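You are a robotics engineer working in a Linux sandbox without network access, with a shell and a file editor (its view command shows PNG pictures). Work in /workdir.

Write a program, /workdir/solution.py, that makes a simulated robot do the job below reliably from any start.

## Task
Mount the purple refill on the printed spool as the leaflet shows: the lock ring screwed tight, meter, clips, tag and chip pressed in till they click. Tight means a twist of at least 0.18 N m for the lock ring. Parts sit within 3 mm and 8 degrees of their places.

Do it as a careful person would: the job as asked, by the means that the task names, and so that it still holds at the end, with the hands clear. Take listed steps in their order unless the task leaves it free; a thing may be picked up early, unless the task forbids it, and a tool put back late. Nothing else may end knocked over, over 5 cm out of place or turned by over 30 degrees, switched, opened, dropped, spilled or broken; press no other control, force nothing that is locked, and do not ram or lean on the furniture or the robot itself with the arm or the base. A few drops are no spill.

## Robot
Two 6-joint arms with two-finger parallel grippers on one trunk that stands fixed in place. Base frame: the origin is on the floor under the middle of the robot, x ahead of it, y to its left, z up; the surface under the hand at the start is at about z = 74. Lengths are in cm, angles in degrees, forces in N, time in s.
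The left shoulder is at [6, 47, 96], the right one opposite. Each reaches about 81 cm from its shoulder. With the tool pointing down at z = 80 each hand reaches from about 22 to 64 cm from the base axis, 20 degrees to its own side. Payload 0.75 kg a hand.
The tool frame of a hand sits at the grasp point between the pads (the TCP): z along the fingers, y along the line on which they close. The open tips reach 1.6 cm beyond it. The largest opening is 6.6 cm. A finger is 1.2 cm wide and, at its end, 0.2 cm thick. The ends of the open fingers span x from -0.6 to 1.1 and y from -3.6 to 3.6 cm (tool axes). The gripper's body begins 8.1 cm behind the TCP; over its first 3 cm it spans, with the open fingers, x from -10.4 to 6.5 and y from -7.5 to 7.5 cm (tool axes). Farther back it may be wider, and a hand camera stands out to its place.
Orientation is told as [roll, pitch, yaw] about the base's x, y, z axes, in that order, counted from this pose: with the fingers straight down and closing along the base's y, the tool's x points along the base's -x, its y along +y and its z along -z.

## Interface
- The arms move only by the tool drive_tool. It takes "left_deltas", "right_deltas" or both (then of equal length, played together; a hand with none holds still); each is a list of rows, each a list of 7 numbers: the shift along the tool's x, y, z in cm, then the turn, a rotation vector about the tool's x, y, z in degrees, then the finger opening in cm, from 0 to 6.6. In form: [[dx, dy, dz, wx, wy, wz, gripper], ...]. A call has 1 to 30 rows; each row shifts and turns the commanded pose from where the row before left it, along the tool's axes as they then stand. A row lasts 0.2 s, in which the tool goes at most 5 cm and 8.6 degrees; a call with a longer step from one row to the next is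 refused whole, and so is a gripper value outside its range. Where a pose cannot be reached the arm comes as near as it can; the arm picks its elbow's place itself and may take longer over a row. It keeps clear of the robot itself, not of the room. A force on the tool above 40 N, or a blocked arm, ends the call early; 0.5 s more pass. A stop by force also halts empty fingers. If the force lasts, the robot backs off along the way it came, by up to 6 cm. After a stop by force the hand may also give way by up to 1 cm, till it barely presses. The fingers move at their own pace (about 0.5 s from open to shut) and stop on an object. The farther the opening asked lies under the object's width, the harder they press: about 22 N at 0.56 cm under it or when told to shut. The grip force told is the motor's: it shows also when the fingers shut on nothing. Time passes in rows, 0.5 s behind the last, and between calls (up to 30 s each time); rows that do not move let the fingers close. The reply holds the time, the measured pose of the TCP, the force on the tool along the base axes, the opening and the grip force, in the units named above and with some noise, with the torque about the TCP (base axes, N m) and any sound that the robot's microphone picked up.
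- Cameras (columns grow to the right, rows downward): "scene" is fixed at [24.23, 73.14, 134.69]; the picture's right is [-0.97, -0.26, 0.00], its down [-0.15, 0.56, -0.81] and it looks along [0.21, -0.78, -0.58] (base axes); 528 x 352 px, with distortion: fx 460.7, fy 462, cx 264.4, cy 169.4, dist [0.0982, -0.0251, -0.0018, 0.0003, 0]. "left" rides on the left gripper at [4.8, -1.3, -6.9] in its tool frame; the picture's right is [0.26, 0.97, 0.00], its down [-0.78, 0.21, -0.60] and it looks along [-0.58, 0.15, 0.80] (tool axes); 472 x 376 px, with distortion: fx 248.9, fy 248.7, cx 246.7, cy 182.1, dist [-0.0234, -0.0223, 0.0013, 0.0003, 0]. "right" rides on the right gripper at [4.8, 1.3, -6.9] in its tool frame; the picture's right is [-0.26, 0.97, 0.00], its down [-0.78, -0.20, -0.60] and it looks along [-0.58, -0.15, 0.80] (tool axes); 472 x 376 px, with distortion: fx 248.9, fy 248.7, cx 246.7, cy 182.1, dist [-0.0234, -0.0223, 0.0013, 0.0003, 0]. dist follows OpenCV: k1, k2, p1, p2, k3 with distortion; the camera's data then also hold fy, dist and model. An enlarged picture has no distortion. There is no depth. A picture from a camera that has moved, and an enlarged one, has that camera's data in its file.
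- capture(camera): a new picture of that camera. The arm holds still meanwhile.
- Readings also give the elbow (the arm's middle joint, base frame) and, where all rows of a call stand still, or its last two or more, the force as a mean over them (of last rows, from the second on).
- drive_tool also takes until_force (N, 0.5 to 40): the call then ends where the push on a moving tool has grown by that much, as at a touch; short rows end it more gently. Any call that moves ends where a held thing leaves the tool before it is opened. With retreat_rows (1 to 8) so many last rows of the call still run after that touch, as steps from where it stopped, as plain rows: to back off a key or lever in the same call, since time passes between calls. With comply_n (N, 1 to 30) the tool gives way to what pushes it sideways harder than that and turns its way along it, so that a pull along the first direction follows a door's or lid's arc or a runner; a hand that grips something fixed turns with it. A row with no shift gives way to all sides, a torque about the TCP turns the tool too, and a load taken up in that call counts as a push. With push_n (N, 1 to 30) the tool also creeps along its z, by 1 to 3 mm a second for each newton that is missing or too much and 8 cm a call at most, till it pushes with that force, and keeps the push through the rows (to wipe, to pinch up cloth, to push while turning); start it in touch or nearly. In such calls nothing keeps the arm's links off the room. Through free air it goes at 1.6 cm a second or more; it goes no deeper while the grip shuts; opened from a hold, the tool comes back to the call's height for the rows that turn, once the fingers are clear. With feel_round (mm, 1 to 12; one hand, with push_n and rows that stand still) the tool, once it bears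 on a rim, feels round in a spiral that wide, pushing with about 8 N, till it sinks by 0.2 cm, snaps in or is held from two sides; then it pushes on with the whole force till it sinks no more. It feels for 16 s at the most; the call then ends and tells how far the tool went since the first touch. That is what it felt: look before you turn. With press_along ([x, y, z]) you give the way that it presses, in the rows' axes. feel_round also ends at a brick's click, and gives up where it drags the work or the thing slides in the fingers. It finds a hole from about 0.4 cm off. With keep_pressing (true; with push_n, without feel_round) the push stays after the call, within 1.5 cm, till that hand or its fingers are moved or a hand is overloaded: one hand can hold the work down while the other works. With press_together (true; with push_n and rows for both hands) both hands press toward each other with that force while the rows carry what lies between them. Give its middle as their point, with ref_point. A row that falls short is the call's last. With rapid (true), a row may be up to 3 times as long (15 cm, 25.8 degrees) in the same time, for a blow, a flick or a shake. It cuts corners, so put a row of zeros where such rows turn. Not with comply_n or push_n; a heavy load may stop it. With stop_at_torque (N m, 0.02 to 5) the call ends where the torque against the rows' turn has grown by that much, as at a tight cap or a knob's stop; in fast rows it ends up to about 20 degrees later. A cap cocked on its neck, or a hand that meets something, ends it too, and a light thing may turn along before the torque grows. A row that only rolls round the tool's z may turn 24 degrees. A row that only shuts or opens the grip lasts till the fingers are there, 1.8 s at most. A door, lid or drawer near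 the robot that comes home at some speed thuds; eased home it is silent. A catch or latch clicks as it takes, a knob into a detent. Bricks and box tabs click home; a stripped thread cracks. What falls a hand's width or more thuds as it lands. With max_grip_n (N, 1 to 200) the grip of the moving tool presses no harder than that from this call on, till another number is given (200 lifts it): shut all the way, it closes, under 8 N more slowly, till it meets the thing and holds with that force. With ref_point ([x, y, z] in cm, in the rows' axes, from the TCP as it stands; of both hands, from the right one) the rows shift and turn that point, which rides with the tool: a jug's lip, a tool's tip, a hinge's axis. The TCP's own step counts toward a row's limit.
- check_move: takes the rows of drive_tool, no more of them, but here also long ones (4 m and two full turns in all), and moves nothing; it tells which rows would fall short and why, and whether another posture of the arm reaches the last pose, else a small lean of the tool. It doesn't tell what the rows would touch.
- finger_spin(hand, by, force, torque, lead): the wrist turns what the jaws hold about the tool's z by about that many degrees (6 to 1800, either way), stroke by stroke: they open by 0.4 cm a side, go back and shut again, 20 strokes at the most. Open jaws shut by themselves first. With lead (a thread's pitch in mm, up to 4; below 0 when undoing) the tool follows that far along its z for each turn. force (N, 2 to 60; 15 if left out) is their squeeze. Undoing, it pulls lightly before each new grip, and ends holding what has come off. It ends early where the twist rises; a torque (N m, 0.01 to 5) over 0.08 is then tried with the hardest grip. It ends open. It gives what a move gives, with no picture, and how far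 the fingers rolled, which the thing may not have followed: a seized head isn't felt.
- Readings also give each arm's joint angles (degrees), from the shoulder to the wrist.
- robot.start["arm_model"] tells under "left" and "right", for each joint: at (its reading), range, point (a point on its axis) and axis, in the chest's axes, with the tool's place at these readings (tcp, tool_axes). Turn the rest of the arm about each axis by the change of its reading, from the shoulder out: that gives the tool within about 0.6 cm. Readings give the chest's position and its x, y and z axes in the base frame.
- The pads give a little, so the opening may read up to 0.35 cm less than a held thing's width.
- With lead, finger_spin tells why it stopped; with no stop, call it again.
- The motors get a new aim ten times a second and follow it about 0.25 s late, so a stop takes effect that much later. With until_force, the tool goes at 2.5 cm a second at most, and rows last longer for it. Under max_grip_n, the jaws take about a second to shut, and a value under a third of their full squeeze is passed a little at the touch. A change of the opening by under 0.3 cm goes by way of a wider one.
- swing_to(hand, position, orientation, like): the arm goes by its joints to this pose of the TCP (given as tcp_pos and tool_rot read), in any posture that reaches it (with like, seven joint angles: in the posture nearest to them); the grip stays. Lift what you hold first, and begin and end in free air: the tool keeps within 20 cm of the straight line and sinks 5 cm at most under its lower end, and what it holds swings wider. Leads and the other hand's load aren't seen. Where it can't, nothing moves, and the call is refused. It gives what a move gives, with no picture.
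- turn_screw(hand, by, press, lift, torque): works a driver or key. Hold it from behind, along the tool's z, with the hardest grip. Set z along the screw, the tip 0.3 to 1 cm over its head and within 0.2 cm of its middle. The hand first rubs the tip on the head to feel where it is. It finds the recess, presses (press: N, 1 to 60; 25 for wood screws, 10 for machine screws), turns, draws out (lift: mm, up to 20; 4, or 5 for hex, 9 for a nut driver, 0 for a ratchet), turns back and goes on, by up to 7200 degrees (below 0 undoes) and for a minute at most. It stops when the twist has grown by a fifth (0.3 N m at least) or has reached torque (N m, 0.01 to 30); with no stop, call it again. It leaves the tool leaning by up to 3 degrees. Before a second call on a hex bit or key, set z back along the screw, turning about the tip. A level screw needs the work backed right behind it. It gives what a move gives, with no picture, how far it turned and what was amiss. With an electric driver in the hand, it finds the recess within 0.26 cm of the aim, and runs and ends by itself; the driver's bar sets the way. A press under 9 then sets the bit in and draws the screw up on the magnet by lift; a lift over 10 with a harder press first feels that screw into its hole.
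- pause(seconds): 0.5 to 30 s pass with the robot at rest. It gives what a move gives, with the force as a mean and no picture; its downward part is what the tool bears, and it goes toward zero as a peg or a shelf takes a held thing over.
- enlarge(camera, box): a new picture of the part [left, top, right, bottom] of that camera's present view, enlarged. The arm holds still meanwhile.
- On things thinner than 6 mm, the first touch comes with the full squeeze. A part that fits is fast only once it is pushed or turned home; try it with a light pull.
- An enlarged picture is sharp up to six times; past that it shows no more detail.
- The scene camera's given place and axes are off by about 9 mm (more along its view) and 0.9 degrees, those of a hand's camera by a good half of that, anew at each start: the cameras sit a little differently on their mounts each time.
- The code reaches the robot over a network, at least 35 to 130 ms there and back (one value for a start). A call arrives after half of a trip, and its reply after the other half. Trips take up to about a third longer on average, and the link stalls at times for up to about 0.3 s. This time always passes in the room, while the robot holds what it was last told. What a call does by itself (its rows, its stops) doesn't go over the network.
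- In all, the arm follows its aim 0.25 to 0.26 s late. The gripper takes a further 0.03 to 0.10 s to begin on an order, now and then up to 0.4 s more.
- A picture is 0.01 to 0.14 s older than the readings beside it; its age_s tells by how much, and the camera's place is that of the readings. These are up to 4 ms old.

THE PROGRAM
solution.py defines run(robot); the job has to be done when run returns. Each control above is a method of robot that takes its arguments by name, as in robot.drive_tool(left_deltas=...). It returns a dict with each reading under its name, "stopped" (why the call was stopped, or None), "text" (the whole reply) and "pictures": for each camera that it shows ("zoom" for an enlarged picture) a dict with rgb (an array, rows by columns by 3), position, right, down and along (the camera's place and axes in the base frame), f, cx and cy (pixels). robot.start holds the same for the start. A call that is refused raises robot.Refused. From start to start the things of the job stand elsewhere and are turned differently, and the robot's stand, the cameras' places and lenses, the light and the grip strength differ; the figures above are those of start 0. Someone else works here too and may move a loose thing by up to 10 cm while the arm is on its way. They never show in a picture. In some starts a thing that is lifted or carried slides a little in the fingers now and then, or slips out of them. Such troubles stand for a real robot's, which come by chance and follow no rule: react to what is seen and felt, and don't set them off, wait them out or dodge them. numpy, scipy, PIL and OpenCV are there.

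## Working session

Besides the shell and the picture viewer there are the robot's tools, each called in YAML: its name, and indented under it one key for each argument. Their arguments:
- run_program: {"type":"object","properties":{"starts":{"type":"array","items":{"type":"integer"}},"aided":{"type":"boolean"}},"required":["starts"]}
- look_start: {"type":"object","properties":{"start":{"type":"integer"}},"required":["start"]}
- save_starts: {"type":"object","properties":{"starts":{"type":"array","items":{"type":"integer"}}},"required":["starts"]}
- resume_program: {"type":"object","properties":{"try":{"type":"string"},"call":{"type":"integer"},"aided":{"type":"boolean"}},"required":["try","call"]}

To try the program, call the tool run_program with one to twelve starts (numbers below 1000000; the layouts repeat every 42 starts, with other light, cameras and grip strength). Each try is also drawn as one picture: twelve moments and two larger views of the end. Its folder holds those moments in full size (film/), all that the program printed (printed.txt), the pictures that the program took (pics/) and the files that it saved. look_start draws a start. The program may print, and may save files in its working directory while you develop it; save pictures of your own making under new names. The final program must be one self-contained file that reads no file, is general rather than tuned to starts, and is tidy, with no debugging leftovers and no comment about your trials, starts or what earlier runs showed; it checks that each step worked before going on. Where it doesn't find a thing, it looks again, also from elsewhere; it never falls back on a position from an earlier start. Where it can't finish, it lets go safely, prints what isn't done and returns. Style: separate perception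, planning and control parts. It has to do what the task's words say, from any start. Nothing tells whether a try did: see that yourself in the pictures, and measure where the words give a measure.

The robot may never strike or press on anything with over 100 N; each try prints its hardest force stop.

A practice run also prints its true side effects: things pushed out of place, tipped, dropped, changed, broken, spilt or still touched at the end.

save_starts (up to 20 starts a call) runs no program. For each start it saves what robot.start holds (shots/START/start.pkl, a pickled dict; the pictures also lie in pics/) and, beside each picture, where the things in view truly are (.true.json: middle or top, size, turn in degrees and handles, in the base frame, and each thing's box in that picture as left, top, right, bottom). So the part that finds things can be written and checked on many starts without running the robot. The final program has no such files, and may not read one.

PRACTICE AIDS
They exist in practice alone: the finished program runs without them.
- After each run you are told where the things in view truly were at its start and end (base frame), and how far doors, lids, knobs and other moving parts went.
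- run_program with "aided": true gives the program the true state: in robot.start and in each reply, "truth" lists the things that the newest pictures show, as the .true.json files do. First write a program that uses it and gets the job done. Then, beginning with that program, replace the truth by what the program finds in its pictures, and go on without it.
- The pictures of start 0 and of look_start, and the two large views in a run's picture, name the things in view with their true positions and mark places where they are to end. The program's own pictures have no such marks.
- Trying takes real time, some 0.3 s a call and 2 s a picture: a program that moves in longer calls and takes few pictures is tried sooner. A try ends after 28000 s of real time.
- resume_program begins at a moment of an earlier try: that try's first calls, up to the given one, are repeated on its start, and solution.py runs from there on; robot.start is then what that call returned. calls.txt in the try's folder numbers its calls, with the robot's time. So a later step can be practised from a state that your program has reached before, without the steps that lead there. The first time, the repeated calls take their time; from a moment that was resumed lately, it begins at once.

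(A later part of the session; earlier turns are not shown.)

```bash
cd /workdir && cat > /tmp/chk.py <<'E'
import numpy as np
# hub, coil, flange, pod, ring, meter, clip, clip, tag, chip: x y z yaw
R={130:"37.7 21.1 77.5 81;37.8 21.2 76.5 -3;37.7 21.1 79.2 81;37.6 21.0 77.2 -116;37.7 21.1 80.4 76;37.7 21.1 81.2 81;38.7 27.3 79.7 -99;36.7 14.9 79.7 80;42.3 20.4 79.6 -98;33.2 21.8 79.6 171",
112:"37.6 13.2 77.5 155;37.5 13.1 76.5 -14;37.6 13.2 79.2 155;37.6 13.1 77.2 71;37.6 13.2 80.4 104;37.6 13.2 81.2 155;31.8 15.8 79.7 -24;43.3 10.5 79.7 -27;39.5 17.3 79.6 -25;35.6 9.0 79.6 -115",
210:"37.8 25.7 77.5 -61;37.9 25.7 76.5 78;37.8 25.7 79.2 -61;37.8 25.6 77.2 -148;37.8 25.7 80.4 -38;37.8 25.7 81.2 119;40.9 20.2 79.7 119;34.7 31.2 79.7 -61;33.8 23.5 79.6 -61;41.8 28.0 79.6 -61",
213:"38.7 30.2 77.5 141;38.6 30.2 76.5 -37;38.7 30.2 79.2 141;38.6 30.1 77.2 -145;38.7 30.2 80.4 -150;38.7 30.2 81.2 -39;43.5 26.2 79.7 141;33.8 34.2 79.7 141;41.6 33.8 79.6 -39;35.8 26.6 79.6 -129",
217:"42.6 16.8 77.5 21;42.6 16.9 76.5 -129;42.6 16.8 79.2 21;42.5 16.8 77.2 -12;42.6 16.8 80.4 -46;42.6 16.8 81.2 -160;36.7 14.6 79.7 22;48.5 19.1 79.7 21;44.2 12.5 79.6 20;40.9 21.1 79.6 111",
221:"46.9 21.4 77.5 -81;47.0 21.4 76.5 89;46.9 21.4 79.2 -81;46.8 21.5 77.2 -76;46.9 21.4 80.4 -132;46.9 21.4 81.2 -81;47.9 15.2 79.7 99;45.9 27.6 79.7 -80;42.4 20.7 79.6 99;51.4 22.1 79.6 9",
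225:"48.5 19.6 77.5 -23;48.5 19.7 76.5 -28;48.5 19.6 79.2 -23;48.4 19.7 77.2 -108;48.5 19.6 80.4 -16;48.5 19.6 81.2 157;54.3 17.2 79.7 -23;42.7 22.1 79.7 158;46.7 15.4 79.6 157;50.3 23.9 79.6 157",
231:"35.3 -4.3 77.5 119;35.3 -4.3 76.5 137;35.3 -4.3 79.2 119;35.2 -4.4 77.2 45;35.3 -4.3 80.4 -38;35.3 -4.3 81.2 119;32.3 1.2 79.7 119;38.4 -9.8 79.7 -61;39.3 -2.1 79.6 -61;31.3 -6.5 79.6 -61",
236:"45.8 18.3 77.5 -76;45.8 18.3 76.5 97;45.8 18.3 79.2 -77;45.7 18.3 77.2 -125;45.8 18.3 80.4 141;45.8 18.3 81.2 -77;44.3 24.4 79.7 103;47.2 12.2 79.7 103;41.3 17.2 79.6 103;50.2 19.3 79.6 104",
241:"35.7 6.5 77.5 13;35.6 6.6 76.5 101;35.7 6.5 79.2 13;35.7 6.6 77.2 19;35.7 6.5 80.4 112;35.7 6.5 81.2 12;41.9 7.8 79.7 12;29.6 5.1 79.7 12;36.7 2.0 79.6 13;34.7 11.0 79.6 -167",
245:"43.4 16.3 77.5 -62;43.4 16.3 76.5 4;43.4 16.3 79.2 -62;43.3 16.3 77.2 -88;43.4 16.3 80.4 -84;43.4 16.3 81.2 -63;46.3 10.7 79.7 117;40.4 21.9 79.7 -63;39.3 14.2 79.6 118;47.4 18.4 79.6 -62",
249:"48.4 18.1 77.5 17;48.3 18.1 76.5 -136;48.4 18.1 79.2 17;48.5 18.0 77.2 -123;48.4 18.1 80.4 -20;48.4 18.1 81.2 -163;42.3 16.2 79.7 17;54.4 19.9 79.7 -164;49.7 13.7 79.6 16;47.0 22.5 79.6 -163"}
Z=[77.5,76.5,79.2,77.2,80.4,81.2,79.7,79.7,79.6,79.6]; sym=[360,0,360,0,0,180,180,180,180,90]
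for s,t in R.items():
    a=np.array([r.split() for r in t.split(';')],float); y=np.radians(a[0,3])
    l=(a[:,:2]-a[0,:2])@np.array([[np.cos(y),-np.sin(y)],[np.sin(y),np.cos(y)]])
    g=np.zeros((10,2)); g[6,0]=6.3*np.sign(l[6,0]); g[7,0]=-g[6,0]; g[8,1]=-4.6; g[9,1]=4.6
    d=np.linalg.norm(np.c_[l-g,a[:,2]-Z],axis=1)
    ang=[abs((a[i,3]-a[0,3]+k/2)%k-k/2) for i,k in enumerate(sym) if k]
    print(s,'worst %.1f mm, %.0f deg'%(10*d.max(),max(ang)))
E
python3 /tmp/chk.py; cmp solution.py dev/final_v4.py && cmp solution.py runs/060_start249/solution.py && echo "solution.py is the version just run"; grep -h Trouble runs/060_*/printed.txt
```

```text
130 worst 1.4 mm, 1 deg
112 worst 1.4 mm, 2 deg
210 worst 1.0 mm, 0 deg
213 worst 1.4 mm, 0 deg
217 worst 1.0 mm, 1 deg
221 worst 1.4 mm, 1 deg
225 worst 1.4 mm, 1 deg
231 worst 1.4 mm, 0 deg
236 worst 1.3 mm, 1 deg
241 worst 1.4 mm, 1 deg
245 worst 1.0 mm, 1 deg
249 worst 1.4 mm, 1 deg
solution.py is the version just run
Trouble with the meter: the meter slipped out of the fingers.
Trouble with the meter: the meter is not where it was.
Trouble with the meter: the meter is not where it was.
Trouble with the hub: the hub is not where it was.
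Trouble with the coil: the coil is not where it was.
Trouble with the chip: the chip is not where it was.
Trouble with the clip: the clip is not where it was.
Trouble with the flange: the hub is not where it was.
```

View /workdir/runs/060_start112/film.png

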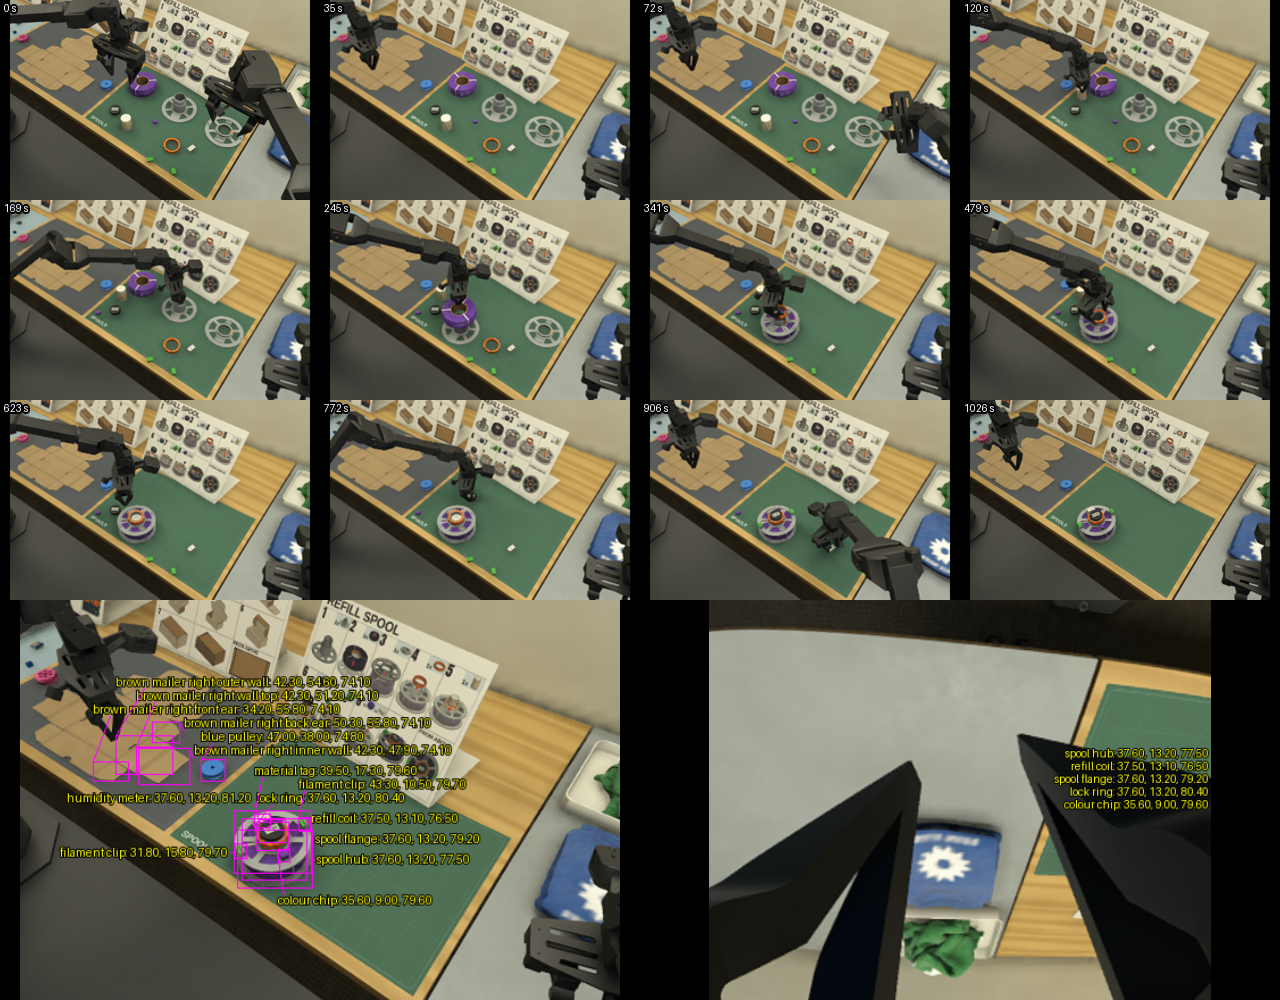

